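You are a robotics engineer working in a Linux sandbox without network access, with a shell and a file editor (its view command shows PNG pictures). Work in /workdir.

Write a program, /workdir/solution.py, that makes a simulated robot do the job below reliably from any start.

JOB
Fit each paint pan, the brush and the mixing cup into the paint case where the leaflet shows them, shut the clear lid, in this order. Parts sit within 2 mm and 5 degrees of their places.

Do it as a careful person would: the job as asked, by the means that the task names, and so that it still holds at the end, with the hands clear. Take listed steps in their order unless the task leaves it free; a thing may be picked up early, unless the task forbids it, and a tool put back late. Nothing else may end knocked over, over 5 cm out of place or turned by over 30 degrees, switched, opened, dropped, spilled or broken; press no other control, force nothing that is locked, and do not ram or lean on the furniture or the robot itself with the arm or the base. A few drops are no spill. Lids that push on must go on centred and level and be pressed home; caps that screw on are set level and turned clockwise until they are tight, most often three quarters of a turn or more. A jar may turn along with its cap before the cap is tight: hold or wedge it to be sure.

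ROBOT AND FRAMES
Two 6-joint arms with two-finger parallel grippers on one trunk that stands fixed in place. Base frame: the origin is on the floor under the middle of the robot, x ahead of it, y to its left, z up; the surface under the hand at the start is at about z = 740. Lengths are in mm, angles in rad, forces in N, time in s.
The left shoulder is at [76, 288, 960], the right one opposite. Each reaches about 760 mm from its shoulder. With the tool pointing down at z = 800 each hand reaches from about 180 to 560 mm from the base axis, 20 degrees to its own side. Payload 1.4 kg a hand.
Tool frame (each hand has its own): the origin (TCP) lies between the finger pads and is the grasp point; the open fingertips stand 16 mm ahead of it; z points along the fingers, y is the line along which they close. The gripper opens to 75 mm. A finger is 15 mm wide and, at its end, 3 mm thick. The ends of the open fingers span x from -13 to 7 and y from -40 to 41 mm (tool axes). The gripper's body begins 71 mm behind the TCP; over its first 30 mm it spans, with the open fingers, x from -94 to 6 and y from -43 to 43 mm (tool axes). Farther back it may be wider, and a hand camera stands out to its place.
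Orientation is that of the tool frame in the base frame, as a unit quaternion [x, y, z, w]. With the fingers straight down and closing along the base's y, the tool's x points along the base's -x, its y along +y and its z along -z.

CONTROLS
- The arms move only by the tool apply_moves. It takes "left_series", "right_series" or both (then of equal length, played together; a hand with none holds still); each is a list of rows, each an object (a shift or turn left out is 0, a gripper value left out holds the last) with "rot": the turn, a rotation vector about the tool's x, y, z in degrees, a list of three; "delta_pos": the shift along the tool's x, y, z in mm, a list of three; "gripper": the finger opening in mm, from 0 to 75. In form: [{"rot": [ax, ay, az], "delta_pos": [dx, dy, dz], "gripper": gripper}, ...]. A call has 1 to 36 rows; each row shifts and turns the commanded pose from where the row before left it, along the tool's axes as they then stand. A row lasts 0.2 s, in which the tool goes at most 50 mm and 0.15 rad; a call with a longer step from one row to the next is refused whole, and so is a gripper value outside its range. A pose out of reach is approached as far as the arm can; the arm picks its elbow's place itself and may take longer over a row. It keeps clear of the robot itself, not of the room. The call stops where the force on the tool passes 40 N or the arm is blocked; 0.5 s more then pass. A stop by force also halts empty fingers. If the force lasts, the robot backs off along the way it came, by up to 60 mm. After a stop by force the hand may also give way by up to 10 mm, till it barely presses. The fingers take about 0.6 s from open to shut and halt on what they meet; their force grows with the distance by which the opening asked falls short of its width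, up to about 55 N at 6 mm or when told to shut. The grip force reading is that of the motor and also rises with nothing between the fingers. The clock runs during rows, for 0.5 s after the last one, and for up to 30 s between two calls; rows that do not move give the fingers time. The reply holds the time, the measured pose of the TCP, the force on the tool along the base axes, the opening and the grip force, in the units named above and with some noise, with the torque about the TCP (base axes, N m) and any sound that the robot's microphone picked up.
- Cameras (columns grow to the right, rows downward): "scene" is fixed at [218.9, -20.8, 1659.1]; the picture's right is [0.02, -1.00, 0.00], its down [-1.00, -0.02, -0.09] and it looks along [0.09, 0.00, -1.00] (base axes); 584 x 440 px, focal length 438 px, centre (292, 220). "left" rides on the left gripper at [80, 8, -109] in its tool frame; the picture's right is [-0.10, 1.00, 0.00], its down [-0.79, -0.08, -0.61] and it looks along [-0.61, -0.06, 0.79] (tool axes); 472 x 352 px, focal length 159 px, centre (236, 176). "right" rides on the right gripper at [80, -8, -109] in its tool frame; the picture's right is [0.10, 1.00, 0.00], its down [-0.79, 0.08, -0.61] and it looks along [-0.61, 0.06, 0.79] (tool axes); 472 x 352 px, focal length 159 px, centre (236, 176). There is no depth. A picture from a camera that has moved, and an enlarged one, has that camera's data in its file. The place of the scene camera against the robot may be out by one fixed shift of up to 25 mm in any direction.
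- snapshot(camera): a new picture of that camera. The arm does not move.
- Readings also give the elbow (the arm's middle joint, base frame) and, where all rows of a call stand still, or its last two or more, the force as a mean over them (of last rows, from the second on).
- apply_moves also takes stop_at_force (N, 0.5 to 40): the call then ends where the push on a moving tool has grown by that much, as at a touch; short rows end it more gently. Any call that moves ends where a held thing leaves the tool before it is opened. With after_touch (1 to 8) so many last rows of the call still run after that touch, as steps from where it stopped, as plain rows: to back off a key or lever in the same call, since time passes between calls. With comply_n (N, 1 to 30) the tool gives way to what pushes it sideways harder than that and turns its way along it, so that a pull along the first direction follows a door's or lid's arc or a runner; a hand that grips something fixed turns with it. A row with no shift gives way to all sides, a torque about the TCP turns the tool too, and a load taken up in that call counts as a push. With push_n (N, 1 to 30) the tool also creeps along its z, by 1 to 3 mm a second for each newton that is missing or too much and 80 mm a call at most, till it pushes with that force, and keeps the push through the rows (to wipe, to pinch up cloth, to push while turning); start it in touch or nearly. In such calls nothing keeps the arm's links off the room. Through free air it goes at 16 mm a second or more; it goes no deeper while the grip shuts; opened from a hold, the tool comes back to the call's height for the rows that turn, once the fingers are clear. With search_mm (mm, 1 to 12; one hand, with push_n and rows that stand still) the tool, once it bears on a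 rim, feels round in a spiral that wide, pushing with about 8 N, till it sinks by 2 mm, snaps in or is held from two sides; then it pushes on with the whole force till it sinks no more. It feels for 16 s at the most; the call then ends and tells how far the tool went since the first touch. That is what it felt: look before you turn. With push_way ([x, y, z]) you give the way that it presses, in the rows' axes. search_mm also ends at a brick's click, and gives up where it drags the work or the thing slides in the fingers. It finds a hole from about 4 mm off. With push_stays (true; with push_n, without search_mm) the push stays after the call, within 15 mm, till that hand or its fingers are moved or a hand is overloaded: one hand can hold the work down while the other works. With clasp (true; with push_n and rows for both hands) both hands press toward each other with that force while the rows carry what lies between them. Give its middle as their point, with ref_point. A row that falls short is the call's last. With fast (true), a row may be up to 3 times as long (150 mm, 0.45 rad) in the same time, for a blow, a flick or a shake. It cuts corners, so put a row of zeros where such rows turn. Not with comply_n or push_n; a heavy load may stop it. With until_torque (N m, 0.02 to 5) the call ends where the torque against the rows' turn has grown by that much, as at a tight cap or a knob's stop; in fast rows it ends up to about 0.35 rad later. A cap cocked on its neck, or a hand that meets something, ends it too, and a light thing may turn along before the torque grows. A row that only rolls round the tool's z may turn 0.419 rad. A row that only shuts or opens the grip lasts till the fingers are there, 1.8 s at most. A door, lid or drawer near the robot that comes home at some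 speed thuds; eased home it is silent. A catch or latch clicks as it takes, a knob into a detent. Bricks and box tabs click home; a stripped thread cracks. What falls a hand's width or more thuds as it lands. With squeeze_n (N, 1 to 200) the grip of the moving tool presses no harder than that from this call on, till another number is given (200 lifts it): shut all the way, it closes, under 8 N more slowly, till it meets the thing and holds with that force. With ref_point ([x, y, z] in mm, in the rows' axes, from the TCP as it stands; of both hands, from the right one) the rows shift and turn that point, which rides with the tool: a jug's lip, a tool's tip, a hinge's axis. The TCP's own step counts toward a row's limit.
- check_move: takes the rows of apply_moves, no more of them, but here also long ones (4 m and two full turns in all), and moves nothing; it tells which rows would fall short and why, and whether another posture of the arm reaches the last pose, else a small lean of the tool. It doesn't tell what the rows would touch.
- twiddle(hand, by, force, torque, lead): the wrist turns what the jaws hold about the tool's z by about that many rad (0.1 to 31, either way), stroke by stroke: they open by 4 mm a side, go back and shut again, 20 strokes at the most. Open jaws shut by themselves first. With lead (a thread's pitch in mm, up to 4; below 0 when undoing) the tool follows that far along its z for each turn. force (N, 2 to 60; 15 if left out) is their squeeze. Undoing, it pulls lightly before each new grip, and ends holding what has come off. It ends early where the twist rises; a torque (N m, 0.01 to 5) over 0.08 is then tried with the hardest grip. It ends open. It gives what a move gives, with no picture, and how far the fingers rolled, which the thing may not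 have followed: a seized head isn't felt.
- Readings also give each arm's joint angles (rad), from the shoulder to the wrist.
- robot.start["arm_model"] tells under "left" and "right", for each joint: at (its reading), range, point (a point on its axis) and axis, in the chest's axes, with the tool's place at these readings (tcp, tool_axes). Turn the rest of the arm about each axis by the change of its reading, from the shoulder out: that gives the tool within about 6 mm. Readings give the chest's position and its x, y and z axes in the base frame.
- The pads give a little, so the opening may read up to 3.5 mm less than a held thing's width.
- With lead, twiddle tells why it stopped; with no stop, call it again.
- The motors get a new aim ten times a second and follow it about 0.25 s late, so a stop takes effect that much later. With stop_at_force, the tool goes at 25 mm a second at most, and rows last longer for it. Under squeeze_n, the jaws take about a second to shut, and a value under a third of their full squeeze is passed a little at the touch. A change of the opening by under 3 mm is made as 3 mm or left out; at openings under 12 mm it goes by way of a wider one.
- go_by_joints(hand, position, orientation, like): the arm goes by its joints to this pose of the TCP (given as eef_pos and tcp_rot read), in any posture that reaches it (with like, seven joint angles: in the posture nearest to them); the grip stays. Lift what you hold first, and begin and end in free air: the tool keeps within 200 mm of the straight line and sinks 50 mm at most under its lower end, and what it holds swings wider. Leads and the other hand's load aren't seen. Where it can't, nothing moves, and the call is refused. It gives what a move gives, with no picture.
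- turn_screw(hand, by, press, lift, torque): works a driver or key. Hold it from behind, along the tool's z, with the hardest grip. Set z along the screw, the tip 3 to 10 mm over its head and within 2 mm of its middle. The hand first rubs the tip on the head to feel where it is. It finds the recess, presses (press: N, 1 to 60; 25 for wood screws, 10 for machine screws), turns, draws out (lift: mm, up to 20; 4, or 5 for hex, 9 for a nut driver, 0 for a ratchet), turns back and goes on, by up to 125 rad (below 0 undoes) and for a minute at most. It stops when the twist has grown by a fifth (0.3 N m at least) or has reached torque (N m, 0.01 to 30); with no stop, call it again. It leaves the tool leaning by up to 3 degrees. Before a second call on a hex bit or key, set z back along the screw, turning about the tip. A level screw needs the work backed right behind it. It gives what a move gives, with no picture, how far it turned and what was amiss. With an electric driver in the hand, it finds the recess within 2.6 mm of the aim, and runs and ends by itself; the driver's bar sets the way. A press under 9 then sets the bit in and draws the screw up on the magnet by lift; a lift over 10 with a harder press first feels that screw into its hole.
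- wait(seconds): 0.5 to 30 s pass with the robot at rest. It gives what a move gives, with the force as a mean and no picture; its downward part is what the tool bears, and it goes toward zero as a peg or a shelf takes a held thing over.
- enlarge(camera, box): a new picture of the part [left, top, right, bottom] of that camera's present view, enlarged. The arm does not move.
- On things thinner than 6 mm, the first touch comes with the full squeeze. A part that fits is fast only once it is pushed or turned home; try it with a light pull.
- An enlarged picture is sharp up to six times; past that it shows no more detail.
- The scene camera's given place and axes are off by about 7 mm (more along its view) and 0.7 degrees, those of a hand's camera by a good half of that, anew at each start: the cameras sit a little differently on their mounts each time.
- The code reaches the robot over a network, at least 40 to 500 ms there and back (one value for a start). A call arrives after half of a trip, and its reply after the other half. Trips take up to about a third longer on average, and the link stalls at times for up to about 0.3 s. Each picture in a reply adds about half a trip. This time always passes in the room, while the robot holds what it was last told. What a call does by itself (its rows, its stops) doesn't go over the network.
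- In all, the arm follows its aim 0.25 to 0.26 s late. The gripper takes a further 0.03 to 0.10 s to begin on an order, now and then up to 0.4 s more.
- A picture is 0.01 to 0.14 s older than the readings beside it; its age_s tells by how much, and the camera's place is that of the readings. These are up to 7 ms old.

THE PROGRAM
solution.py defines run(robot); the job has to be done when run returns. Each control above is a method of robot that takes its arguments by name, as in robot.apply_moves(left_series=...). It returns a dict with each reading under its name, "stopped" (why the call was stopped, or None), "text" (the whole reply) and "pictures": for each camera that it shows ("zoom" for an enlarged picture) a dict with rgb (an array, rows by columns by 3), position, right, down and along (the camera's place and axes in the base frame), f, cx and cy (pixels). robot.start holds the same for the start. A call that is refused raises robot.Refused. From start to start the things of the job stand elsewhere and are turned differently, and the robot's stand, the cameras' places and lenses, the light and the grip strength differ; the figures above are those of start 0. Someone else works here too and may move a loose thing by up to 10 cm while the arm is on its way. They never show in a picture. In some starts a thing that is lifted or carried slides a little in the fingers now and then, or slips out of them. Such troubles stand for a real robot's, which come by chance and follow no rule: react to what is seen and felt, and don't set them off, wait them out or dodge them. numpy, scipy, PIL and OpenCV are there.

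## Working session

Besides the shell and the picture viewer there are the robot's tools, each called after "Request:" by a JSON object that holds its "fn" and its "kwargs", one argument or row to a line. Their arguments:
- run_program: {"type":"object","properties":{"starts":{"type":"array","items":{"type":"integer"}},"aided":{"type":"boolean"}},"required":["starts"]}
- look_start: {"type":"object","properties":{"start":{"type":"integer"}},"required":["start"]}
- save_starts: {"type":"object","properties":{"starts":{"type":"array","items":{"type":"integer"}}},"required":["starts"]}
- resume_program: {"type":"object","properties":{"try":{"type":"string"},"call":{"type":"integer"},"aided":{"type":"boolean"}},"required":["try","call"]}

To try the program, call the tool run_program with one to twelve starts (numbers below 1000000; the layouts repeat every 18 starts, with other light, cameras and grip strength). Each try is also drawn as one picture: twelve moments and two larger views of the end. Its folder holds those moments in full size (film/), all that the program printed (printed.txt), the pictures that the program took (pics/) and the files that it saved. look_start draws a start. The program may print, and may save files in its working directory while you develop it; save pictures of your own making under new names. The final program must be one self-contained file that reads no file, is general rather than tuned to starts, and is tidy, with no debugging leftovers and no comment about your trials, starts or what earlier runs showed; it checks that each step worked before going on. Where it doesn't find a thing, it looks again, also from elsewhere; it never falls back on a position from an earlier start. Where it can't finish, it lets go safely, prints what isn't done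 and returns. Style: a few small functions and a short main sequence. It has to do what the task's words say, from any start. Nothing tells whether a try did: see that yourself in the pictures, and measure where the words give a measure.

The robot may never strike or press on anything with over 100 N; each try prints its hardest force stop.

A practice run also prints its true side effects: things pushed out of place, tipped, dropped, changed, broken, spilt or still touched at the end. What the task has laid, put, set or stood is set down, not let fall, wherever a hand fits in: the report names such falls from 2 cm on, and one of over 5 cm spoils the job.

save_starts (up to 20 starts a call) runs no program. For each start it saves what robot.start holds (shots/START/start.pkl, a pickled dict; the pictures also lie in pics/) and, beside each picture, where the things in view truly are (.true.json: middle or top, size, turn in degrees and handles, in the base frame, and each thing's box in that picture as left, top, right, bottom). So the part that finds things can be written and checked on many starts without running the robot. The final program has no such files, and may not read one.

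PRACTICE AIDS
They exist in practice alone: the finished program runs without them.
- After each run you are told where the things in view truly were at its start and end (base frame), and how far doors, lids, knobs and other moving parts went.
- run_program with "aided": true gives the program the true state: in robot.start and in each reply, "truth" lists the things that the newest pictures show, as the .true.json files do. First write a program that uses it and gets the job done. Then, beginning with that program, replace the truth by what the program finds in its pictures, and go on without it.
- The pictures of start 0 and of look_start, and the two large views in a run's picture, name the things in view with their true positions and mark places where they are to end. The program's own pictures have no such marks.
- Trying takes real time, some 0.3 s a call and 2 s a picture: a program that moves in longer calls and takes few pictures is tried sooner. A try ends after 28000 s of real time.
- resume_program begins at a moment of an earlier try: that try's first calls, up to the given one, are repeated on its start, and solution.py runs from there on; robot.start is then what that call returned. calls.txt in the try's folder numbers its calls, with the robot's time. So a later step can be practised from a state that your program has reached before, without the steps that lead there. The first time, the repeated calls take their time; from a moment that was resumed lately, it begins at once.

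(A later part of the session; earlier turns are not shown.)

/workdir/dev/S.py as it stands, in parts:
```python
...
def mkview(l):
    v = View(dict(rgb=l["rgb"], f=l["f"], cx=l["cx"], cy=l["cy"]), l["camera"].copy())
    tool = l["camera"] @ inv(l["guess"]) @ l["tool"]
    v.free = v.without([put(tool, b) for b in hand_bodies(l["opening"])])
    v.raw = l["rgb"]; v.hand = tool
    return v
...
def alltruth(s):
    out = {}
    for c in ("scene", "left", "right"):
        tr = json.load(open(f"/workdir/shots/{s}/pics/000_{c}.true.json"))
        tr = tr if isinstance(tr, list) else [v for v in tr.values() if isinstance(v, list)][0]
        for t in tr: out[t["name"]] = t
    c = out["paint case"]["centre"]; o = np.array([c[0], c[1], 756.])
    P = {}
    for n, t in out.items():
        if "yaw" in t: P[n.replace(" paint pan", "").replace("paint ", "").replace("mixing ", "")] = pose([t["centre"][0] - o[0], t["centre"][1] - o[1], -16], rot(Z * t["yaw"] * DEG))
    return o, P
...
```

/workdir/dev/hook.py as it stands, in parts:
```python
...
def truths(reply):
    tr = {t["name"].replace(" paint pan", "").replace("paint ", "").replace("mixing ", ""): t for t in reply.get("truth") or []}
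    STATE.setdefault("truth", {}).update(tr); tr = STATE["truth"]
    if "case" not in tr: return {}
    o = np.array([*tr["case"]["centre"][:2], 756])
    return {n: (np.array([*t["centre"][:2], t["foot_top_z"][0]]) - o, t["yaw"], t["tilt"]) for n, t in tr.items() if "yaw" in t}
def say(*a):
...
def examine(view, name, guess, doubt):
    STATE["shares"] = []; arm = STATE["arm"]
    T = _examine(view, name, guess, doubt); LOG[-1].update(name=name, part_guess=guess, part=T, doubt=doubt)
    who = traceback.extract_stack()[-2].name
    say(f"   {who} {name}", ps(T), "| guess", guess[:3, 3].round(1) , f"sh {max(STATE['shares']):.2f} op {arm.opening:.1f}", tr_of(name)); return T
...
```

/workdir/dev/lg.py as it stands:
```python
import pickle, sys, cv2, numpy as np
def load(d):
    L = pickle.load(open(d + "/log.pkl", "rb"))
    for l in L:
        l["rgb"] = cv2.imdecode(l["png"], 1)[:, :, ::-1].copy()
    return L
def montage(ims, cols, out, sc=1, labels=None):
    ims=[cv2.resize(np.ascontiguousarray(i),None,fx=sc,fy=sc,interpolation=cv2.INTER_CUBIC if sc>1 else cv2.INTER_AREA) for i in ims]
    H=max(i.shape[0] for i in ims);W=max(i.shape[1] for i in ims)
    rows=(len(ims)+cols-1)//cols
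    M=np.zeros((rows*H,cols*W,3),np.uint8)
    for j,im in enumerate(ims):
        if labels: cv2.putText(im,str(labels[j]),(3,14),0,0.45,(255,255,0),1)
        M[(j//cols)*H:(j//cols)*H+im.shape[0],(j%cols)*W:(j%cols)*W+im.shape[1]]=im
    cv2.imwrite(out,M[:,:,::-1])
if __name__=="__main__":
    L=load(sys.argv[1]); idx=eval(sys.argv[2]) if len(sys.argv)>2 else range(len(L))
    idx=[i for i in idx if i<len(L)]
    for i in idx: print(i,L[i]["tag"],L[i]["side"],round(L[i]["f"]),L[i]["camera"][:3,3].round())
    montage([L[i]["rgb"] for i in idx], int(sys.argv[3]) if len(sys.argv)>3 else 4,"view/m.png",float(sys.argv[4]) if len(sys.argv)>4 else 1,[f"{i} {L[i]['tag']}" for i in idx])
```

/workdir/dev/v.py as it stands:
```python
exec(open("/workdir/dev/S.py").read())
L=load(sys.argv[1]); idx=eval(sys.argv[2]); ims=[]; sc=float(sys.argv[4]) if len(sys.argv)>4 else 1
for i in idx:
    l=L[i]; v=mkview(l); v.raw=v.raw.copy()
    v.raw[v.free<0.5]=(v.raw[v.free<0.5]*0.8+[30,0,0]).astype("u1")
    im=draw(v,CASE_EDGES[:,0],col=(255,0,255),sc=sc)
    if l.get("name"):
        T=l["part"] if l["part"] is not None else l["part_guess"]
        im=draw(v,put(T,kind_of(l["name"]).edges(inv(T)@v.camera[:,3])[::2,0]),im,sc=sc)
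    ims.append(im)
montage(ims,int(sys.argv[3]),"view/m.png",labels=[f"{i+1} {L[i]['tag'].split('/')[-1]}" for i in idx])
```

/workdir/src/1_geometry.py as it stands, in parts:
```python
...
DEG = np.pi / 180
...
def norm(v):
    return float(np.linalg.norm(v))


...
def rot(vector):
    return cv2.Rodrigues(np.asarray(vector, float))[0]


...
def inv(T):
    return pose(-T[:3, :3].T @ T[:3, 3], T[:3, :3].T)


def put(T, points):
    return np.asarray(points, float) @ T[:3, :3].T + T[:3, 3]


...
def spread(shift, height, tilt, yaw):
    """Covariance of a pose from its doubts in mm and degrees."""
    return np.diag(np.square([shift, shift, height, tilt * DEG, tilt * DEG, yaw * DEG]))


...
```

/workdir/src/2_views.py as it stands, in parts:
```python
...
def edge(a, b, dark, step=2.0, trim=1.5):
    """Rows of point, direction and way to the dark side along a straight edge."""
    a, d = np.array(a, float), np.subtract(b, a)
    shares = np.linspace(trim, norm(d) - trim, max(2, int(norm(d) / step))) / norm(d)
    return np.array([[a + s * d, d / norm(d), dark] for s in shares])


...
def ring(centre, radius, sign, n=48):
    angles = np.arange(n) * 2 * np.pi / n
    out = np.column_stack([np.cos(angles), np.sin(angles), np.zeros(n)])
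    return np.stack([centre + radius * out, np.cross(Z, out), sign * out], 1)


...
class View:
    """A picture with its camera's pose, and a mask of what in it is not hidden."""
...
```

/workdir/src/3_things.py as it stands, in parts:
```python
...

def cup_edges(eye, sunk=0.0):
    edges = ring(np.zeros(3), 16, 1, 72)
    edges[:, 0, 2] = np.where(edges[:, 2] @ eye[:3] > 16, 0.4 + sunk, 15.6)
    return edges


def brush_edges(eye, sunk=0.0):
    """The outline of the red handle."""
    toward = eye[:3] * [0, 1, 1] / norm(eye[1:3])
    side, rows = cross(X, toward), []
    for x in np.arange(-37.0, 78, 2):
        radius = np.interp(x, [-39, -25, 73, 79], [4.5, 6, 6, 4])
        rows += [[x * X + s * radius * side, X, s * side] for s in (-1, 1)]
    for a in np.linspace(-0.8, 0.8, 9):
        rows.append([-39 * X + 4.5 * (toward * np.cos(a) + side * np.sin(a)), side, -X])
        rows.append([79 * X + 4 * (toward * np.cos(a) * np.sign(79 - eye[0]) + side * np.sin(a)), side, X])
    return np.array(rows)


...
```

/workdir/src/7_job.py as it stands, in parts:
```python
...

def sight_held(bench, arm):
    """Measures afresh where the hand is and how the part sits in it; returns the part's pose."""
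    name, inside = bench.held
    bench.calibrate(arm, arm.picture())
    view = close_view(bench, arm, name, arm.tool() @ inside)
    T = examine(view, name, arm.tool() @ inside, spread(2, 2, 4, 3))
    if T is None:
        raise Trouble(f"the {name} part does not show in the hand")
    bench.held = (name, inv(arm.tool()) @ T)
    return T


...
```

View /workdir/view/m.png

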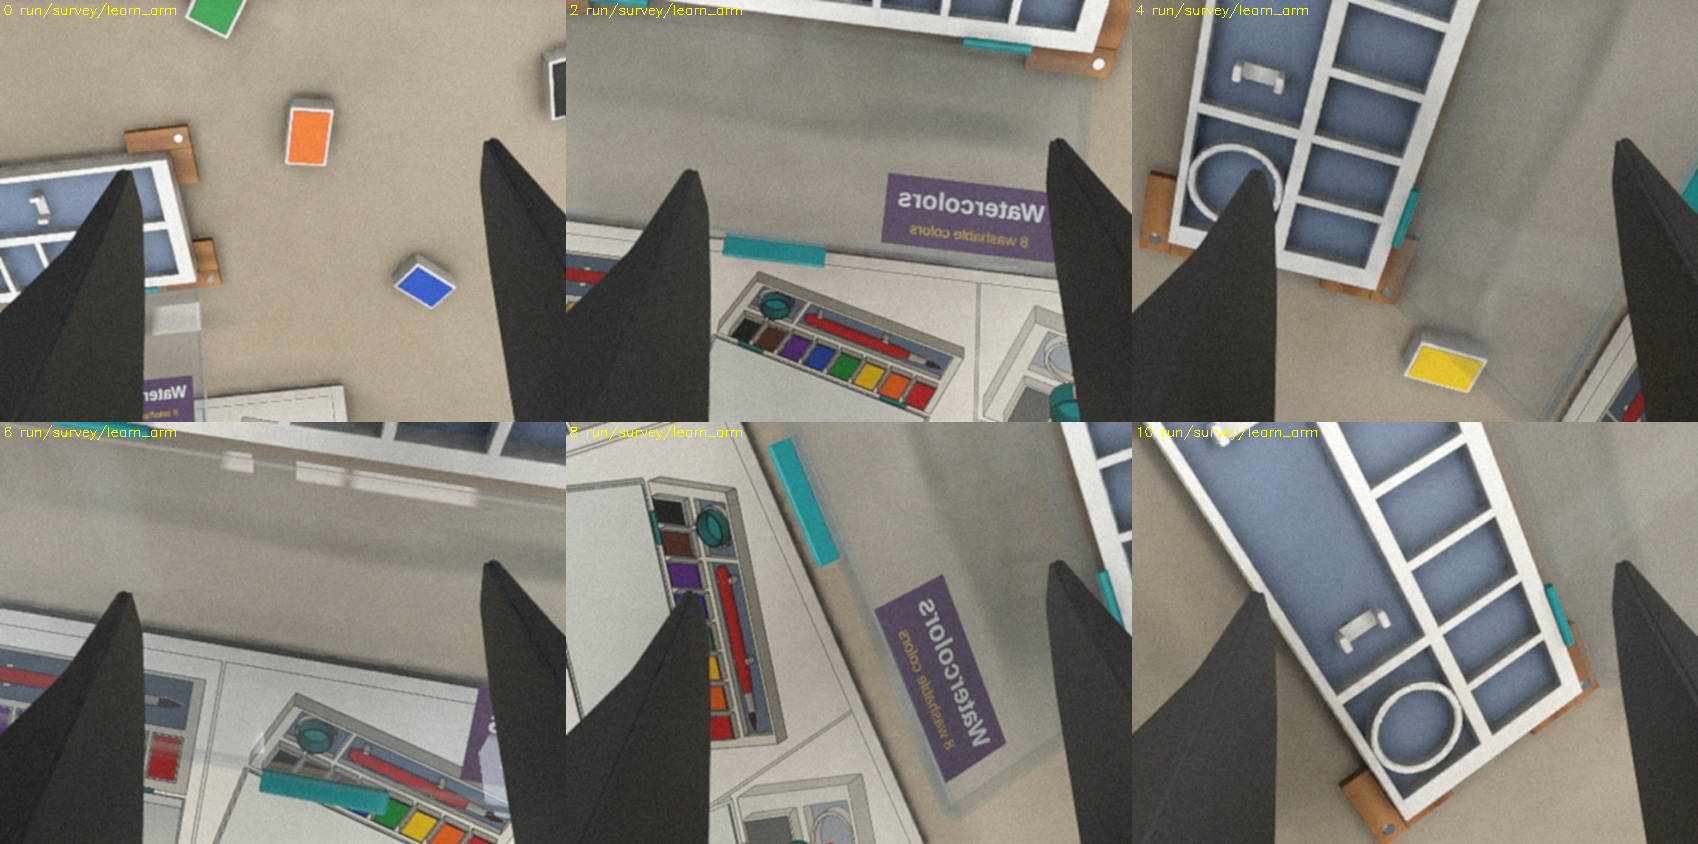

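```bash
cd /workdir && cat > dev/t_k.py <<'EOF'
exec(open("/workdir/dev/S.py").read())
S=pickle.load(open(sys.argv[1]+"/sends.pkl","rb"))
for side in ("left","right"):
    R=[s for s in S if s["side"]==side and s["cmd"] is not None]
    if not R: continue
    E=np.array([s["cmd"]-s["q"] for s in R]); TAU=np.array([(s["J"]*np.array([1e-3]*3+[1]*3)[:,None]).T@s["W"] for s in R])
    print(side,len(R))
    for j in range(6):
        A=np.c_[E[:,j],np.ones(len(E))]; c,*_=np.linalg.lstsq(A,TAU[:,j],rcond=None)
        print(" joint",j,"K",c.round(3),"res",np.std(A@c-TAU[:,j]).round(3))
    for s in R:
        if s["tag"].endswith("lower") or s["tag"].endswith("drive"):
            print(s["tag"][-18:].ljust(18),f"{s['t']:.0f}",s["way"].astype(int),"e",((s["cmd"]-s["q"])/DEG).round(2),"miss",((s["q"]-s["goal"])/DEG).round(2),(s["got"]-s["want"])[:3,3].round(1), s["q"][1:3].round(1))
EOF
python dev/t_k.py runs/015_start10 | cut -c1-210
```

```text
left 120
 joint 0 K [-44.48  -0.13] res 0.299
 joint 1 K [-0.78  0.21] res 1.19
 joint 2 K [-109.49    0.16] res 1.384
 joint 3 K [46.87  0.11] res 1.759
 joint 4 K [-0.58  0.02] res 0.147
 joint 5 K [15.91  0.04] res 0.244
look/go/drive      12 [ 1  1 -1 -1 -1  1] e [ 0.1   1.64 -1.71 -0.75 -0.9   0.63] miss [ 0.25 -0.54  1.11  0.15  0.31 -0.12] [-4.9  1.3 -1.8] [0.7 1.1]
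look/go/drive      18 [-1 -1  1 -1 -1  1] e [-0.28 -1.68  1.17 -1.52 -1.    0.74] miss [-0.06  0.59 -0.57  0.87  0.31 -0.2 ] [ 0.1  1.3 -3.7] [0.6 1.6]
look/go/drive      24 [ 1  1 -1  1  1  1] e [ 0.21  1.51 -1.29  0.73  0.87  0.39] miss [ 0.07 -0.25  0.39 -0.13 -0.27  0.21] [-1.3 -0.8  0.3] [0.9 1.2]
go/park/drive      37 [-1 -1  1  1 -1 -1] e [-0.41 -0.83  0.69  0.59 -0.67 -0.63] miss [ 0.08 -0.45  0.08  0.05 -0.12  0.13] [-0.5 -1.   1.6] [0.1 1.7]
pick/go/drive      104 [ 1  1 -1 -1 -1  1] e [ 0.12  1.66 -1.56 -0.23  0.43  0.55] miss [ 0.14 -0.32  0.55 -0.68 -1.18 -0.01] [-2.4 -3.8  0.6] [0.9 1.2]
carry/pick/lower   108 [ 1  1  1 -1  1  1] e [ 0.27  1.61  0.21 -0.45  0.69  0.42] miss [-0.06 -0.17  0.53 -0.25 -0.01  0.12] [-0.9  1.2 -0.7] [1.  1.2]
insert/go/drive    125 [-1 -1  1 -1 -1 -1] e [-0.41 -1.62  0.29 -0.58 -0.73 -0.56] miss [ 0.06  0.48  0.24 -0.03 -0.02  0.03] [-2.7  0.5 -4.7] [0.8 1.5]
carry/insert/lower 128 [ 1  1  1 -1  1  1] e [ 0.31  1.64 -0.06 -0.35  0.64  0.44] miss [-0.07 -0.14  0.52 -0.24  0.04  0.05] [-1.5  1.4 -1.1] [0.8 1.5]
pick/go/drive      154 [-1 -1 -1  1  1  1] e [-0.33 -1.26 -1.19  0.81  0.04  0.54] miss [-0.04 -0.02  0.01 -0.18  0.62 -0.07] [ 0.5  2.3 -0.2] [0.9 1.2]
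carry/pick/lower   158 [ 1  1  1 -1  1  1] e [ 0.33  1.84  0.09 -0.32  0.57  0.27] miss [-0.07 -0.28  0.16 -0.18  0.1   0.23] [0.8 0.7 1.3] [1.  1.2]
insert/go/drive    174 [ 1 -1  1 -1 -1 -1] e [ 0.11 -1.86  1.05 -1.04 -0.89 -0.84] miss [ 0.18  0.57 -0.86  0.62  0.15  0.29] [ 0.2 -1.4 -0.9] [0.8 1.4]
carry/insert/lower 177 [ 1  1  1 -1  1  1] e [ 0.35  1.42  0.74 -0.64  0.47  0.03] miss [-0.11  0.26 -0.29  0.02  0.16  0.37] [ 1.1  0.9 -0.7] [0.9 1.4]
insert/go/drive    193 [-1 -1  1 -1 -1 -1] e [-0.47 -1.76  0.65 -0.89 -0.87 -0.71] miss [ 0.11  0.3  -0.09  0.27  0.08  0.07] [-1.6 -0.  -2.1] [0.8 1.4]
carry/insert/lower 196 [ 1  1  1 -1  1  1] e [ 0.14  1.35  0.89 -1.06  0.1  -0.03] miss [ 0.14  0.22 -0.3   0.36  0.46  0.29] [-0.4  0.3 -0.4] [0.9 1.4]
pick/go/drive      225 [ 1 -1  1 -1  1  1] e [ 0.42 -1.95  0.76 -0.45  0.74  0.66] miss [-0.2   0.41 -0.06 -0.39 -0.36 -0.52] [ 1.   0.  -2.9] [0.9 1.2]
carry/pick/lower   229 [ 1  1  1 -1  1  1] e [ 0.47  0.99  1.64 -1.15  0.84  0.23] miss [-0.19  0.49 -0.92  0.42 -0.35  0.07] [ 1.5 -1.4 -0.2] [1.  1.2]
insert/go/drive    247 [-1 -1  1 -1 -1 -1] e [-0.51 -1.68  0.65 -0.62 -1.11 -1.  ] miss [ 0.12  0.02  0.44 -0.28  0.3   0.35] [-1.8  0.5 -2.1] [0.8 1.5]
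carry/insert/lower 251 [ 1  1  1 -1  1  1] e [ 0.17  1.25  0.87 -0.97  0.35 -0.05] miss [0.19 0.03 0.08 0.15 0.28 0.32] [-1.7 -0.2 -0.8] [0.8 1.5]
insert/go/drive    266 [-1 -1  1 -1 -1 -1] e [-0.42 -2.08  1.27 -1.29 -0.72 -0.58] miss [-0.01  0.4  -0.34  0.41 -0.18 -0.18] [-0.8 -0.1 -1.9] [0.8 1.4]
carry/insert/lower 270 [ 1  1  1 -1  1  1] e [ 0.33  1.45  0.57 -0.6   0.79  0.25] miss [-0.05 -0.18  0.46 -0.4  -0.27 -0.11] [-0.7 -0.1 -0.3] [0.8 1.5]
insert/go/drive    285 [-1 -1  1 -1 -1 -1] e [-0.33 -1.95  1.01 -1.1  -0.85 -0.56] miss [-0.1   0.16 -0.16  0.26  0.   -0.14] [-0.   1.  -0.7] [0.8 1.5]
carry/insert/lower 288 [ 1  1  1 -1  1  1] e [ 0.2   1.4   0.59 -0.68  0.54  0.11] miss [ 0.11 -0.06  0.3  -0.24  0.09  0.07] [-1.  -0.3 -0.8] [0.8 1.5]
insert/go/drive    304 [-1 -1  1 -1 -1 -1] e [-0.39 -2.26  1.68 -1.52 -0.91 -0.66] miss [-0.    0.42 -0.9   0.69  0.06  0.  ] [ 1.3 -0.4  0.4] [0.8 1.4]
carry/insert/lower 307 [ 1  1  1 -1  1  1] e [ 0.17  1.15  1.24 -1.16  0.36 -0.05] miss [ 0.09  0.22 -0.19  0.13  0.23  0.21] [-0.2 -0.1 -1. ] [0.8 1.4]
insert/go/drive    323 [-1 -1  1 -1 -1  1] e [-0.53 -1.89  1.26 -1.25 -0.9  -0.71] miss [ 0.13 -0.08 -0.14  0.17  0.04  0.78] [-0.7 -1.1  1.1] [0.8 1.5]
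carry/insert/lower 326 [ 1  1  1 -1  1  1] e [ 0.12  1.57  0.68 -0.98  0.23 -0.23] miss [ 0.1  -0.29  0.48 -0.15  0.27  0.07] [-1.4  0.6  0.2] [0.8 1.5]
set_down/go/drive  354 [ 1 -1  1 -1  1  1] e [ 0.31 -1.59  1.42 -1.35  0.55  0.4 ] miss [-0.13 -0.36 -0.45  0.28 -0.16 -0.59] [ 1.7 -1.1  4.8] [0.9 1.1]
ver/set_down/lower 358 [ 1  1  1 -1  1  1] e [ 0.51  2.    1.84 -2.6   0.57  0.52] miss [-0.29 -0.61 -0.74  1.45 -0.13 -0.53] [1.8 1.3 7.8] [1.  1.2]
pick/go/drive      367 [-1  1 -1  1 -1 -1] e [-0.33  1.23 -0.39  0.25 -0.8  -0.56] miss [-0.1   0.41 -0.79  0.43 -0.08 -0.1 ] [ 1.1 -0.3  0.1] [1.1 0.8]
carry/pick/lower   371 [ 1  1  1 -1  1  1] e [ 0.33  0.9   2.05 -1.51  0.71  0.32] miss [ 0.01  0.61 -0.65 -0.04 -0.22 -0.12] [ 0.3 -1.5 -2.4] [1.2 0.9]
insert/go/drive    389 [-1 -1  1 -1 -1 -1] e [-0.46 -1.51  0.65 -1.03 -0.8  -0.95] miss [ 0.06 -0.33  1.01 -0.51 -0.05  0.32] [-2.9  0.7 -1.7] [0.9 1.3]
carry/insert/lower 392 [ 1  1  1 -1  1  1] e [ 0.1   1.48  0.82 -1.02  0.43  0.16] miss [ 0.24 -0.21  0.54 -0.37  0.15  0.09] [-1.7 -0.9 -0.5] [0.9 1.4]
insert/go/drive    408 [-1 -1  1 -1 -1 -1] e [-0.46 -1.64  0.83 -1.25 -0.79 -0.58] miss [ 0.04 -0.09  0.32  0.01 -0.05 -0.15] [-1.5  0.3 -0.7] [0.9 1.3]
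carry/insert/lower 412 [ 1  1  1 -1  1  1] e [ 0.24  1.58  0.45 -0.56  0.4   0.03] miss [-0.   -0.22  0.6  -0.69  0.12  0.18] [-0.   0.3 -0.5] [0.9 1.3]
insert/go/drive    428 [-1 -1  1 -1 -1  1] e [-0.4  -1.4   0.41 -0.96 -0.82 -0.53] miss [-0.03 -0.31  0.4  -0.   -0.01  0.67] [-1.7  0.9  0.6] [0.9 1.3]
carry/insert/lower 431 [ 1  1  1 -1  1  1] e [ 0.3   1.53  0.85 -1.1   0.43  0.04] miss [-0.06 -0.09 -0.16  0.13  0.04 -0.1 ] [1.  0.3 1.4] [0.9 1.3]
pick/go/drive      457 [-1 -1  1 -1 -1  1] e [-0.76 -0.47  0.1  -0.59 -0.26 -0.05] miss [ 0.33 -1.15  0.65 -0.43 -0.56  0.02] [ 0.3 -3.   2.2] [0.3 2.3]
carry/pick/lower   461 [ 1  1  1 -1  1  1] e [-0.02  1.42 -0.05 -0.34  0.71 -0.16] miss [ 0.27  0.05  0.6  -0.55 -0.26  0.12] [-2.5 -1.9 -1.8] [0.4 2.4]
insert/go/drive    474 [ 1  1 -1  1 -1 -1] e [ 0.1   1.46 -1.22  0.89 -0.88 -0.77] miss [ 0.05 -0.01  0.27 -0.34  0.22  0.08] [-0.   0.2 -1. ] [0.9 1.2]
carry/insert/lower 477 [ 1  1  1 -1  1  1] e [ 0.25  1.5   0.67 -0.68  0.19  0.26] miss [-0.11 -0.04 -0.36  0.01  0.36 -0.34] [3.1 0.7 2. ] [1.  1.2]
insert/go/drive    495 [-1 -1  1 -1 -1  1] e [-0.65 -1.95  0.91 -0.85 -1.13 -0.95] miss [ 0.13  0.64 -0.45  0.18  0.4   1.01] [-0.7  0.1 -3.2] [0.9 1.2]
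carry/insert/lower 498 [ 1  1  1 -1  1  1] e [ 0.15  1.4   0.65 -0.55  0.39 -0.15] miss [ 0.03  0.07 -0.06 -0.17  0.02 -0.09] [ 0.7 -0.6 -0.3] [1.  1.2]
insert/go/drive    516 [-1 -1  1 -1 -1  1] e [-0.59 -1.89  0.76 -0.75 -1.02 -0.72] miss [ 0.03  0.38 -0.14  0.1   0.18  0.51] [-0.9  0.6 -2.5] [0.9 1.2]
carry/insert/lower 519 [ 1  1  1 -1  1  1] e [ 0.05  1.26  1.07 -1.08  0.36 -0.22] miss [ 0.12  0.19 -0.42  0.4   0.04 -0.13] [-0.2 -0.9  0.2] [1.  1.2]
insert/go/drive    537 [-1 -1  1 -1 -1  1] e [-0.58 -1.88  0.72 -0.7  -0.81 -0.68] miss [ 0.01  0.26  0.1  -0.14 -0.09  0.37] [-1.1  0.1 -2.6] [0.9 1.2]
carry/insert/lower 540 [ 1  1  1 -1  1  1] e [ 0.16  1.44  0.58 -0.59  0.53 -0.08] miss [-0.03 -0.07  0.22 -0.21 -0.14 -0.33] [ 0.1 -0.  -0.3] [1.  1.2]
insert/go/drive    558 [-1 -1  1 -1 -1  1] e [-0.61 -1.66  0.34 -0.43 -0.96 -0.64] miss [ 0.04 -0.04  0.37 -0.28  0.09  0.36] [-0.9  0.3 -1.2] [0.9 1.2]
carry/insert/lower 562 [ 1  1  1 -1  1  1] e [ 0.12  1.29  0.78 -0.67  0.47 -0.17] miss [ 0.02  0.1  -0.19  0.04 -0.02 -0.22] [ 0.6 -0.5 -0. ] [1.  1.2]
go/park/drive      588 [-1 -1  1  1  1  1] e [-0.63 -0.12 -0.46  0.97  0.58  0.08] miss [ 0.05 -1.56  1.13 -0.32 -0.13 -0.39] [-3.6 -1.5  2.3] [0.1 1.7]
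right 47
 joint 0 K [-79.05  -0.18] res 0.425
 joint 1 K [-15.77   0.26] res 1.082
 joint 2 K [-80.47  -0.85] res 1.07
 joint 3 K [28.32 -0.04] res 1.268
 joint 4 K [9.35 0.05] res 0.227
 joint 5 K [-12.33   0.01] res 0.194
go/park/drive      8 [-1 -1  1 -1  1 -1] e [-0.45 -1.43  1.19 -0.86 -0.58 -0.6 ] miss [ 0.1   0.33 -0.59  0.26  1.18  0.1 ] [ 0.5 -3.2  1.3] [0.1 1.7]
look/go/drive      48 [ 1  1 -1 -1 -1  1] e [ 0.23  1.39 -1.26 -0.88 -0.71  0.77] miss [ 0.12 -0.29  0.66  0.2   0.11 -0.27] [-3.4 -0.8 -1.7] [0.7 1.1]
look/go/drive      60 [ 1  1 -1  1  1 -1] e [ 0.2   1.57 -0.33  0.07  0.6  -0.67] miss [ 0.11 -0.39 -0.47  0.53  0.    0.14] [-0.3  1.1  5.2] [0.9 1. ]
look/go/drive      68 [ 1  1  1 -1 -1 -1] e [ 0.28  1.33  0.91 -1.01 -0.48 -0.81] miss [ 0.01 -0.03 -0.14  0.28 -0.15  0.24] [-0.7 -0.1  0.5] [0.9 1.1]
look/go/drive      82 [ 1 -1  1 -1  1  1] e [-0.68 -1.38  0.27 -0.06  0.64  0.64] miss [ 0.96  0.18  0.55 -0.76 -0.04 -0.06] [-5.9  6.2 -3.7] [0.6 1.2]
go/park/drive      96 [-1 -1  1  1 -1 -1] e [-0.63 -0.9   0.67  0.59 -0.7  -0.7 ] miss [ 0.24 -0.35 -0.01 -0.15  0.12  0.05] [0.8 0.6 1.4] [0.1 1.7]
pick/go/drive      595 [ 1  1 -1 -1 -1 -1] e [ 0.11  1.76 -1.75 -0.6  -1.16 -0.66] miss [-0.12 -0.44  1.09  0.01  0.54  0.  ] [-3.5 -3.6 -2.1] [1.  1.1]
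carry/pick/lower   599 [ 1  1  1 -1  1  1] e [ 0.2   1.61 -0.03 -0.27  0.4   0.44] miss [-0.17 -0.16  0.69 -0.33  0.21  0.16] [-1.3 -2.5 -1.9] [1.  1.2]
insert/go/drive    609 [ 1 -1  1 -1  1  1] e [ 0.28 -1.6   0.75 -1.19  0.85  0.64] miss [-0.19  0.46 -0.37  0.72 -0.32 -0.1 ] [-1.3 -1.1 -2.8] [0.7 1.8]
insert/go/drive    612 [ 1 -1  1 -1  1  1] e [ 0.4  -1.21  0.39 -1.16  0.98  0.93] miss [-0.25 -0.08  0.1   0.48 -0.35 -0.37] [-1.2 -2.1 -0.8] [0.5 2.1]
carry/insert/lower 616 [ 1  1  1 -1  1  1] e [ 0.23  1.58  0.23 -0.24  0.62  0.4 ] miss [-0.01 -0.08  0.23 -0.59  0.11  0.28] [0.7 0.2 0.6] [0.6 2.1]
insert/go/drive    628 [ 1 -1  1 -1  1 -1] e [ 0.28 -1.4   0.51 -0.99  0.83 -0.85] miss [-0.05  0.14 -0.14  0.4  -0.14  0.19] [-1.  -0.4 -1.2] [0.5 2. ]
carry/insert/lower 631 [ 1  1  1 -1  1  1] e [-0.04  1.41  0.32 -0.37  0.32  0.24] miss [ 0.28  0.13  0.09 -0.34  0.4   0.33] [-0.6  1.1 -0.8] [0.6 2.1]
insert/go/drive    643 [ 1 -1  1 -1  1 -1] e [ 0.15 -1.39  0.38 -0.84  0.58 -0.93] miss [-0.02  0.09 -0.01  0.27 -0.02  0.21] [-1.1 -0.7 -1.2] [0.5 2. ]
carry/insert/lower 647 [ 1  1  1 -1  1  1] e [ 0.1   1.84  0.19 -0.73  0.25  0.44] miss [ 0.03 -0.36  0.19  0.07  0.32 -0.  ] [ 0.  -0.8  1.5] [0.6 2.1]
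insert/go/drive    660 [ 1  1 -1  1  1 -1] e [ 0.14  1.57 -1.79  1.32  0.68 -0.81] miss [-0.02  0.06  0.83 -0.84 -0.24  0.02] [-2.3 -0.9 -3.3] [0.6 1.9]
set_down/go/drive  669 [-1  1 -1  1 -1 -1] e [-0.63  1.98 -2.5   1.47 -0.8  -0.94] miss [ 0.18 -0.35  1.29 -0.74  0.02  0.15] [-3.6  0.3 -2.7] [0.9 1.2]
set_down/go/drive  671 [-1  1 -1 -1 -1 -1] e [-0.51  2.   -2.63 -0.04 -1.11 -0.78] miss [ 0.   -0.27  1.11 -0.65  0.33 -0.05] [-2.1 -1.5 -3. ] [1.  1.1]
ver/set_down/lower 675 [ 1  1  1 -1  1  1] e [ 0.11  2.06 -0.54  0.13  0.48  0.51] miss [ 0.02 -0.24  0.84 -0.62  0.04 -0.07] [-1.4 -0.3 -1.5] [1.  1.2]
pick/go/drive      682 [ 1 -1 -1  1  1  1] e [ 0.23 -1.03 -2.39  1.91  0.55  0.56] miss [-0.11 -0.3   0.58 -0.95 -0.05 -0.1 ] [ 1.9 -0.4  0.7] [1.  1.1]
carry/pick/lower   686 [ 1  1  1 -1  1  1] e [ 0.21  1.97 -0.71  0.18  0.5   0.58] miss [-0.09 -0.06  0.67 -0.42  0.   -0.11] [-1.5 -1.3 -2.4] [1.  1.2]
insert/go/drive    694 [ 1 -1  1 -1  1 -1] e [ 0.21 -1.49 -0.35 -0.04  0.86 -0.77] miss [-0.06  0.16  0.04 -0.03 -0.36 -0.05] [-0.7  0.3 -1.4] [0.9 1.2]
insert/go/drive    698 [ 1 -1  1 -1 -1  1] e [ 0.21 -1.37 -0.07 -0.37 -0.78  0.41] miss [-0.04 -0.01 -0.25  0.3  -0.11  0.1 ] [0.3 0.2 1. ] [0.7 1.7]
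insert/go/drive    702 [ 1 -1  1 -1  1  1] e [ 0.1  -1.39  0.26 -0.58  0.51  0.4 ] miss [ 0.08  0.02 -0.5   0.42  0.1   0.07] [1.2 1.3 1.5] [0.5 2.1]
set_down/go/drive  708 [-1  1 -1 -1  1  1] e [-0.56  1.54 -2.01 -0.62  0.47  0.36] miss [0.05 0.4  0.02 0.35 0.11 0.1 ] [-2.3 -0.8 -4.1] [0.5 2. ]
set_down/go/drive  712 [-1  1 -1  1 -1 -1] e [-0.64  1.85 -2.13  1.41 -0.65 -1.14] miss [ 0.12 -0.04  0.13 -0.17 -0.2   0.33] [-0.9  1.6 -0.1] [0.7 1.7]
set_down/go/drive  716 [-1  1 -1  1 -1 -1] e [-0.65  2.22 -2.83  1.87 -0.81 -0.97] miss [ 0.09 -0.39  0.8  -0.58  0.02  0.06] [-1.2  0.5 -0. ] [1.  1.2]
ver/set_down/lower 720 [ 1  1  1 -1  1  1] e [ 0.2   1.78 -0.3  -0.3   0.6   0.42] miss [-0.04  0.16  0.21 -0.08 -0.05  0.04] [-1.3 -0.6 -2.4] [1.  1.2]
run/park/drive     730 [-1 -1  1  1  1  1] e [-0.63 -0.78  0.65  0.41  0.58  0.74] miss [ 0.04 -0.6  -0.82  1.06 -0.01 -0.3 ] [-1.1  0.4  6.2] [0.1 1.7]
```

```bash
cd /workdir && cat > dev/t_fing.py <<'EOF'
exec(open("/workdir/dev/S.py").read())
for run,s in (("runs/015_start2",2),("runs/015_start10",10)):
    L=load(run); print(run,[ (round(l["f"]),round(l["cx"]),round(l["cy"])) for l in L[:3]], L[0]["opening"], L[0]["mount"][:3,3])
    views=[View(dict(rgb=l["rgb"],f=l["f"],cx=l["cx"],cy=l["cy"]),l["camera"]) for l in (L[0],L[2])]
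    mount=L[0]["mount"]; op=L[0]["opening"]
    tips = np.array([[6.0, s * (op / 2 + 1.8), 15.5] for s in (-1, 1)])
    light, view = np.max([v.rgb.max(2) for v in views], 0), views[0]
    dark = cv2.morphologyEx((light < 0.55 * np.median(light[:40]) + 15).astype("u1"), cv2.MORPH_OPEN, np.ones((3, 3)))
    labels, rays = cv2.connectedComponents(dark)[1], []
    for tip in tips:
        inside = put(inv(mount), tip + [-8, 0, -25])
        u, v = (view.f * inside[:2] / inside[2] + view.centre).astype(int)
        rows, columns = np.nonzero((labels == labels[v, u]) & (dark > 0))
        P=put(inv(mount),tip)
        print(u,v,len(rows), view.f*P[:2]/P[2]+view.centre)
        if len(rows):
            apex = np.array([columns[rows <= rows.min() + 2].mean(), rows.min()]); print(" apex",apex)
            rays.append(mount[:3, :3] @ np.r_[(apex - view.centre) / view.f, 1])
    if len(rays)==2:
        depths = np.linalg.lstsq(np.column_stack([-rays[0], rays[1]]), tips[1] - tips[0], rcond=None)[0]
        print(np.mean(tips - depths[:, None] * rays, 0)-mount[:3,3])
EOF
python dev/t_fing.py
```

```text
runs/015_start2 [(554, 236, 201), (159, 236, 176), (554, 236, 201)] 75.0 [  80.83    7.76 -110.33]
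73 230 18566 [ 86.7  146.17]
 apex [103.65 142.  ]
405 205 0 [384.6  121.29]
runs/015_start10 [(553, 234, 202), (159, 236, 176), (553, 234, 202)] 75.0 [  80.47    7.62 -110.25]
73 230 16261 [ 86.78 146.25]
 apex [ 69.74 131.  ]
405 205 17924 [384.69 121.21]
 apex [379.92 105.  ]
[-6.41  2.17  2.68]
```

```bash
cd /workdir && cat > dev/ed.py <<'EOF'
def sub(f, a, b):
    f = "/workdir/" + f
    s = open(f).read(); assert s.count(a) >= 1, (f, a); open(f, "w").write(s.replace(a, b, 1))
def between(f, a, b, new):
    f = "/workdir/" + f
    s = open(f).read(); i = s.index(a); j = len(s) if b is None else s.index(b, i + 1); open(f, "w").write(s[:i] + new + s[j:])
EOF
python - <<'EOF'
exec(open("dev/ed.py").read())
between("src/3_things.py", "def cup_edges", "def brush_edges", '''def cup_edges(eye, sunk=0.0):
    """The outline: the foot (or where the ring hides it) toward the eye, the top beyond, and the flanks between them."""
    edges = ring(np.zeros(3), 16, 1, 60)
    edges[:, 0, 2] = np.where(edges[:, 2] @ eye[:3] > 16, 0.4 + sunk, 15.6)
    turns = np.arctan2(eye[1], eye[0]) + np.array([-1, 1]) * np.arccos(min(1, 16 / norm(eye[:2])))
    flanks = [edge(16 * out + sunk * Z, 16 * out + 16 * Z, out, 2 * norm(eye[:3]) / norm(eye[:2]), 2) for out in (rot(Z * t) @ X for t in turns)]
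    return np.concatenate([edges, *flanks])


''')
EOF
cat > dev/t_held.py <<'EOF'
exec(open("/workdir/dev/S.py").read())
L=load(sys.argv[1]); only=sys.argv[2:] 
def tr(l,name):
    T={t["name"].replace(" paint pan","").replace("paint ","").replace("mixing ",""):t for t in l["truth"] or []}
    t=T.get(name)
    return t and (np.array([*t["centre"][:2], t["foot_top_z"][0]])-np.r_[l["origin"][:2].round(-1 if 0 else 0)*0+np.round(l["origin"][:2]/5)*5*0+ORG,756]).round(1)
ORG=np.array([[t["centre"][:2] for t in l["truth"] if t["name"]=="paint case"] for l in L if l["truth"] and any(t["name"]=="paint case" for t in l["truth"])][0][0])
for i,l in enumerate(L):
    if l.get("name") and "sight_held" in l["tag"] and (not only or l["name"] in only):
        v=mkview(l); n=l["name"]; out=[]
        for k in range(2):
            T=examine(v,n,l["part_guess"],spread(2,2,4,3))
            out.append("None" if T is None else f"{T[:3,3].round(1)} {(T[:2,2]/DEG).round(1)}")
            v.free=View(dict(rgb=l["rgb"], f=l["f"], cx=l["cx"], cy=l["cy"]), l["camera"]).free
        print(i+1,n,"old",None if l["part"] is None else l["part"][:3,3].round(1),*out,tr(l,n),sep=" | ")
EOF
python dev/t_held.py runs/015_start10; python dev/t_held.py runs/014_start10 cup
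```

```text
16 | red | old | [17.7 93.6 17.7] | [17.7 93.6 17.7] [-5.1  9.1] | [17.7 93.6 17.7] [-5.1  9.1] | [17. 95. 14.]
18 | red | old | [20.2 98.8 -3.3] | [20.2 98.8 -3.3] [-0.1 -0.4] | [20.2 98.8 -3.3] [-0.1 -0.4] | [20. 99. -4.]
24 | orange | old | [24.2 67.7 18.3] | [24.2 67.7 18.3] [-7.1  8.4] | [24.2 67.5 18.2] [-7.2  8.5] | [23. 68. 13.]
26 | orange | old | [22.6 71.6  1.1] | [22.6 71.6  1.1] [-0.3 -0.6] | [22.6 71.5  0.9] [-0.3 -0.5] | [22. 71.  0.]
28 | orange | old | [21.3 65.1 18.3] | [21.3 65.1 18.3] [-6.5  9.8] | [21.3 65.2 18.5] [-6.5  9.7] | [19. 66. 13.]
30 | orange | old | [20.4 70.5 -5.7] | [20.4 70.5 -5.7] [ 0.1 -0.1] | [20.4 70.5 -5.7] [ 0.1 -0.1] | [20. 71. -7.]
36 | yellow | old | [21.7 40.4 13.8] | [21.7 40.4 13.8] [-7.1 10.2] | [21.7 40.3 13.7] [-6.9 10.2] | [20. 41.  8.]
38 | yellow | old | [25.  42.4  1.3] | [25.  42.4  1.3] [-0.4 -0.2] | [25.  42.4  1.3] [-0.4 -0.2] | [24. 42.  0.]
40 | yellow | old | [20.8 37.1 17.9] | [20.8 37.1 17.9] [-6.2 10.2] | [20.8 37.1 17.9] [-6.2 10.2] | [20. 38. 13.]
42 | yellow | old | [24.4 43.4  1.2] | [24.4 43.4  1.2] [-0.5 -0.6] | [24.4 43.4  1.2] [-0.5 -0.6] | [24. 43.  0.]
44 | yellow | old | [22.2 38.1 19.3] | [22.2 38.1 19.3] [-6.8 10.1] | [22.2 38.1 19.3] [-6.8 10.1] | [21. 39. 14.]
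46 | yellow | old | [20.9 43.6  0.5] | [20.9 43.6  0.5] [ 0.1 -0.5] | [20.9 43.6  0.5] [ 0.1 -0.5] | [20. 43. -1.]
48 | yellow | old | [21.9 35.7 19.8] | [21.9 35.7 19.8] [-6.6 11. ] | [21.9 35.7 19.8] [-6.6 11. ] | [22. 37. 15.]
50 | yellow | old | [23.7 44.2  0.6] | [23.7 44.2  0.6] [ 0.3 -1.2] | [23.7 44.2  0.6] [ 0.3 -1.2] | [23. 44.  0.]
52 | yellow | old | [21.4 35.5 21.1] | [21.4 35.5 21.1] [-7.2 11.3] | [21.4 35.5 21.1] [-7.2 11.3] | [20. 38. 16.]
54 | yellow | old | [22.1 44.9  0.5] | [22.1 44.9  0.5] [ 0.  -1.5] | [22.1 44.9  0.5] [ 0.  -1.5] | [21. 45.  0.]
59 | yellow | old | [18.8 38.9 21.8] | [18.8 38.9 21.8] [-6.  9.] | [18.8 38.9 21.8] [-6.  9.] | [17. 40. 18.]
61 | yellow | old | [20.2 43.2 -2. ] | [20.2 43.2 -2. ] [ 0.1 -0.5] | [20.2 43.2 -2. ] [ 0.1 -0.5] | [20. 43. -3.]
63 | yellow | old | [19.4 37.6 18.3] | [19.4 37.6 18.3] [-6.7  9.9] | [19.4 37.6 18.3] [-6.7  9.9] | [19. 39. 14.]
65 | yellow | old | [20.2 42.9 -1.9] | [20.2 42.9 -1.9] [ 0.2 -0.1] | [20.2 42.9 -1.9] [ 0.2 -0.1] | [20. 43. -3.]
67 | yellow | old | [20.6 37.6 20.4] | [20.6 37.6 20.4] [-7. 10.] | [20.6 37.6 20.4] [-7. 10.] | [19. 39. 15.]
69 | yellow | old | [19.8 43.3 -2. ] | [19.8 43.3 -2. ] [ 0.  -0.1] | [19.8 43.3 -2. ] [ 0.  -0.1] | [19. 43. -3.]
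75 | green | old | [24.7 13.7 22.6] | [24.7 13.7 22.6] [-7.4  8.7] | [24.7 13.7 22.6] [-7.4  8.7] | [24. 15. 18.]
77 | green | old | [22.2 15.2  0.5] | [22.2 15.2  0.5] [-0.4 -0.6] | [22.2 15.2  0.5] [-0.4 -0.6] | [22. 15.  0.]
79 | green | old | [21.2  9.4 16.4] | [21.2  9.4 16.4] [-6.6  9.5] | [21.2  9.4 16.4] [-6.6  9.5] | [20. 11. 12.]
81 | green | old | [23.2 14.9  0.5] | [23.2 14.9  0.5] [-0.5 -0. ] | [23.2 14.9  0.5] [-0.5 -0. ] | [23. 15.  0.]
83 | green | old | [20.8 10.6 17.3] | [20.8 10.6 17.3] [-6.7  9.6] | [20.8 10.6 17.3] [-6.7  9.6] | [19. 11. 13.]
85 | green | old | [22.9 15.5  0.8] | [22.9 15.5  0.8] [-0.6 -0.2] | [22.9 15.5  0.8] [-0.6 -0.2] | [22. 16.  0.]
87 | green | old | [20.6  9.3 17.1] | [20.6  9.3 17.1] [-6.3 10. ] | [20.6  9.3 17.1] [-6.3 10. ] | [19. 11. 12.]
89 | green | old | [22.6 14.9  0.5] | [22.6 14.9  0.5] [-0.6 -0.3] | [22.6 14.9  0.5] [-0.6 -0.3] | [22. 15.  0.]
91 | green | old | [20.8 10.  18.6] | [20.8 10.  18.6] [-6.7  9.9] | [20.7 10.  18.6] [-6.5  9.9] | [19. 11. 14.]
93 | green | old | [20.3 14.4 -3.3] | [20.3 14.4 -3.3] [ 0.1 -0.3] | [20.3 14.4 -3.2] [ 0.1 -0.3] | [20. 14. -4.]
99 | cup | old | [-20.9 -86.8  23.4] | [-20.7 -86.7  23.3] [-7.1  0.1] | [-20.8 -86.8  23.3] [-7.   0.2] | [-22. -88.  21.]
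101 | cup | old | [-25.2 -88.2  -4.4] | [-25.4 -88.8  -4.2] [-0.4 -1.8] | [-21.9 -82.9  -6.4] [-0.3 -4.3] | [-24. -85.  -6.]
103 | cup | old | [-17.3 -84.2  16.9] | [-17.3 -84.3  16.9] [-7.5  0.4] | [-17.7 -84.9  17.2] [-7.2  0.7] | [-20. -85.  15.]
105 | cup | old | [-25.1 -88.1  -4.6] | [-25.  -88.1  -4.7] [-0.6 -2.2] | [-21.9 -83.   -6.7] [-0.6 -4.4] | [-24. -85.  -6.]
107 | cup | old | [-21.2 -91.1  19.8] | None | None | [-20. -86.  15.]
109 | cup | old | [-20.3 -82.6  -1.3] | [-24.4 -88.8   0.9] [-5.3 -6.6] | [-20.1 -82.   -1.4] [ -5.3 -10.9] | [-20. -82.  -4.]
111 | cup | old | None | None | None | [-21. -87.  15.]
116 | cup | old | None | None | None | [-20. -84.  22.]
94 | cup | old | [-16.2 -84.9  24.5] | [-16.7 -84.9  24.6] [-6.7  1. ] | [-17.  -84.9  24.7] [-6.6  1.1] | [-20. -86.  23.]
96 | cup | old | [-25.4 -85.5  -3.1] | [-21.3 -85.2  -4.4] [-4.8 -0.6] | None | [-24. -85.  -3.]
98 | cup | old | [-18.3 -88.5  18.8] | [-19.  -88.5  19.1] [-3.2  0.1] | [-19.3 -88.5  19.1] [-3.1  0.3] | [-21. -88.  17.]
100 | cup | old | [-24.3 -86.4  -1.8] | [-18.3 -86.1  -3.8] [-4.  -0.4] | [-22.8 -86.1  -2.3] [-2.4  0.5] | [-23. -85.  -3.]
102 | cup | old | [-18.5 -88.8  15.6] | [-18.7 -88.8  15.6] [-5.5  0.8] | [-19.3 -88.8  15.8] [-5.2  0.7] | [-21. -89.  13.]
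104 | cup | old | [-24.2 -86.   -1.8] | [-18.5 -85.9  -3.6] [-3.7 -0.8] | [-18.4 -85.8  -3.6] [-3.7 -1. ] | [-23. -85.  -3.]
106 | cup | old | [-17.2 -87.3  16.4] | [-17.3 -87.3  16.4] [-5.5  0.2] | [-18.8 -87.3  16.8] [-4.8  0.2] | [-20. -87.  14.]
108 | cup | old | [-24.1 -85.9  -1.4] | [-24.8 -85.4  -1.2] [-0.5  0. ] | [-23.9 -85.5  -1.5] [-0.9  0.1] | [-23. -85.  -4.]
110 | cup | old | [-17.5 -87.8  16.6] | [-18.2 -87.8  16.8] [-6.1  0.6] | [-18.4 -87.8  16.9] [-6.   0.7] | [-20. -88.  14.]
112 | cup | old | [-24.2 -86.2  -1.7] | [-24.8 -85.6  -1.4] [-0.9 -0.3] | [-20.9 -85.9  -2.8] [-2.5  0.4] | [-23. -85.  -3.]
117 | cup | old | [-17.7 -86.1  18.4] | [-18.3 -86.1  18.6] [-5.1  0.2] | [-17.7 -86.1  18.5] [-5.3  0.2] | [-19. -86.  15.]
119 | cup | old | [-21.4 -85.6  -5.7] | [-24.2 -85.4  -5. ] [0.7 0. ] | [-23.8 -85.6  -5.1] [0.6 0.3] | [-23. -85.  -7.]
121 | cup | old | [-21.2 -87.2  18.6] | [-21.9 -87.3  18.7] [-6.5  0.7] | [-22.  -87.3  18.7] [-6.4  0.7] | [-23. -87.  15.]
123 | cup | old | [-25.4 -85.7  -4.9] | [-21.5 -84.6  -5.9] [ 1.1 -0.6] | [-20.6 -84.7  -6.1] [ 0.8 -0.5] | [-23. -85.  -7.]
125 | cup | old | None | None | None | [-20. -87.  15.]
```

```bash
cd /workdir && python dev/v.py runs/015_start10 "[98,100,102,106,110,115]" 3 1.3
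```

```text
(no output)
```

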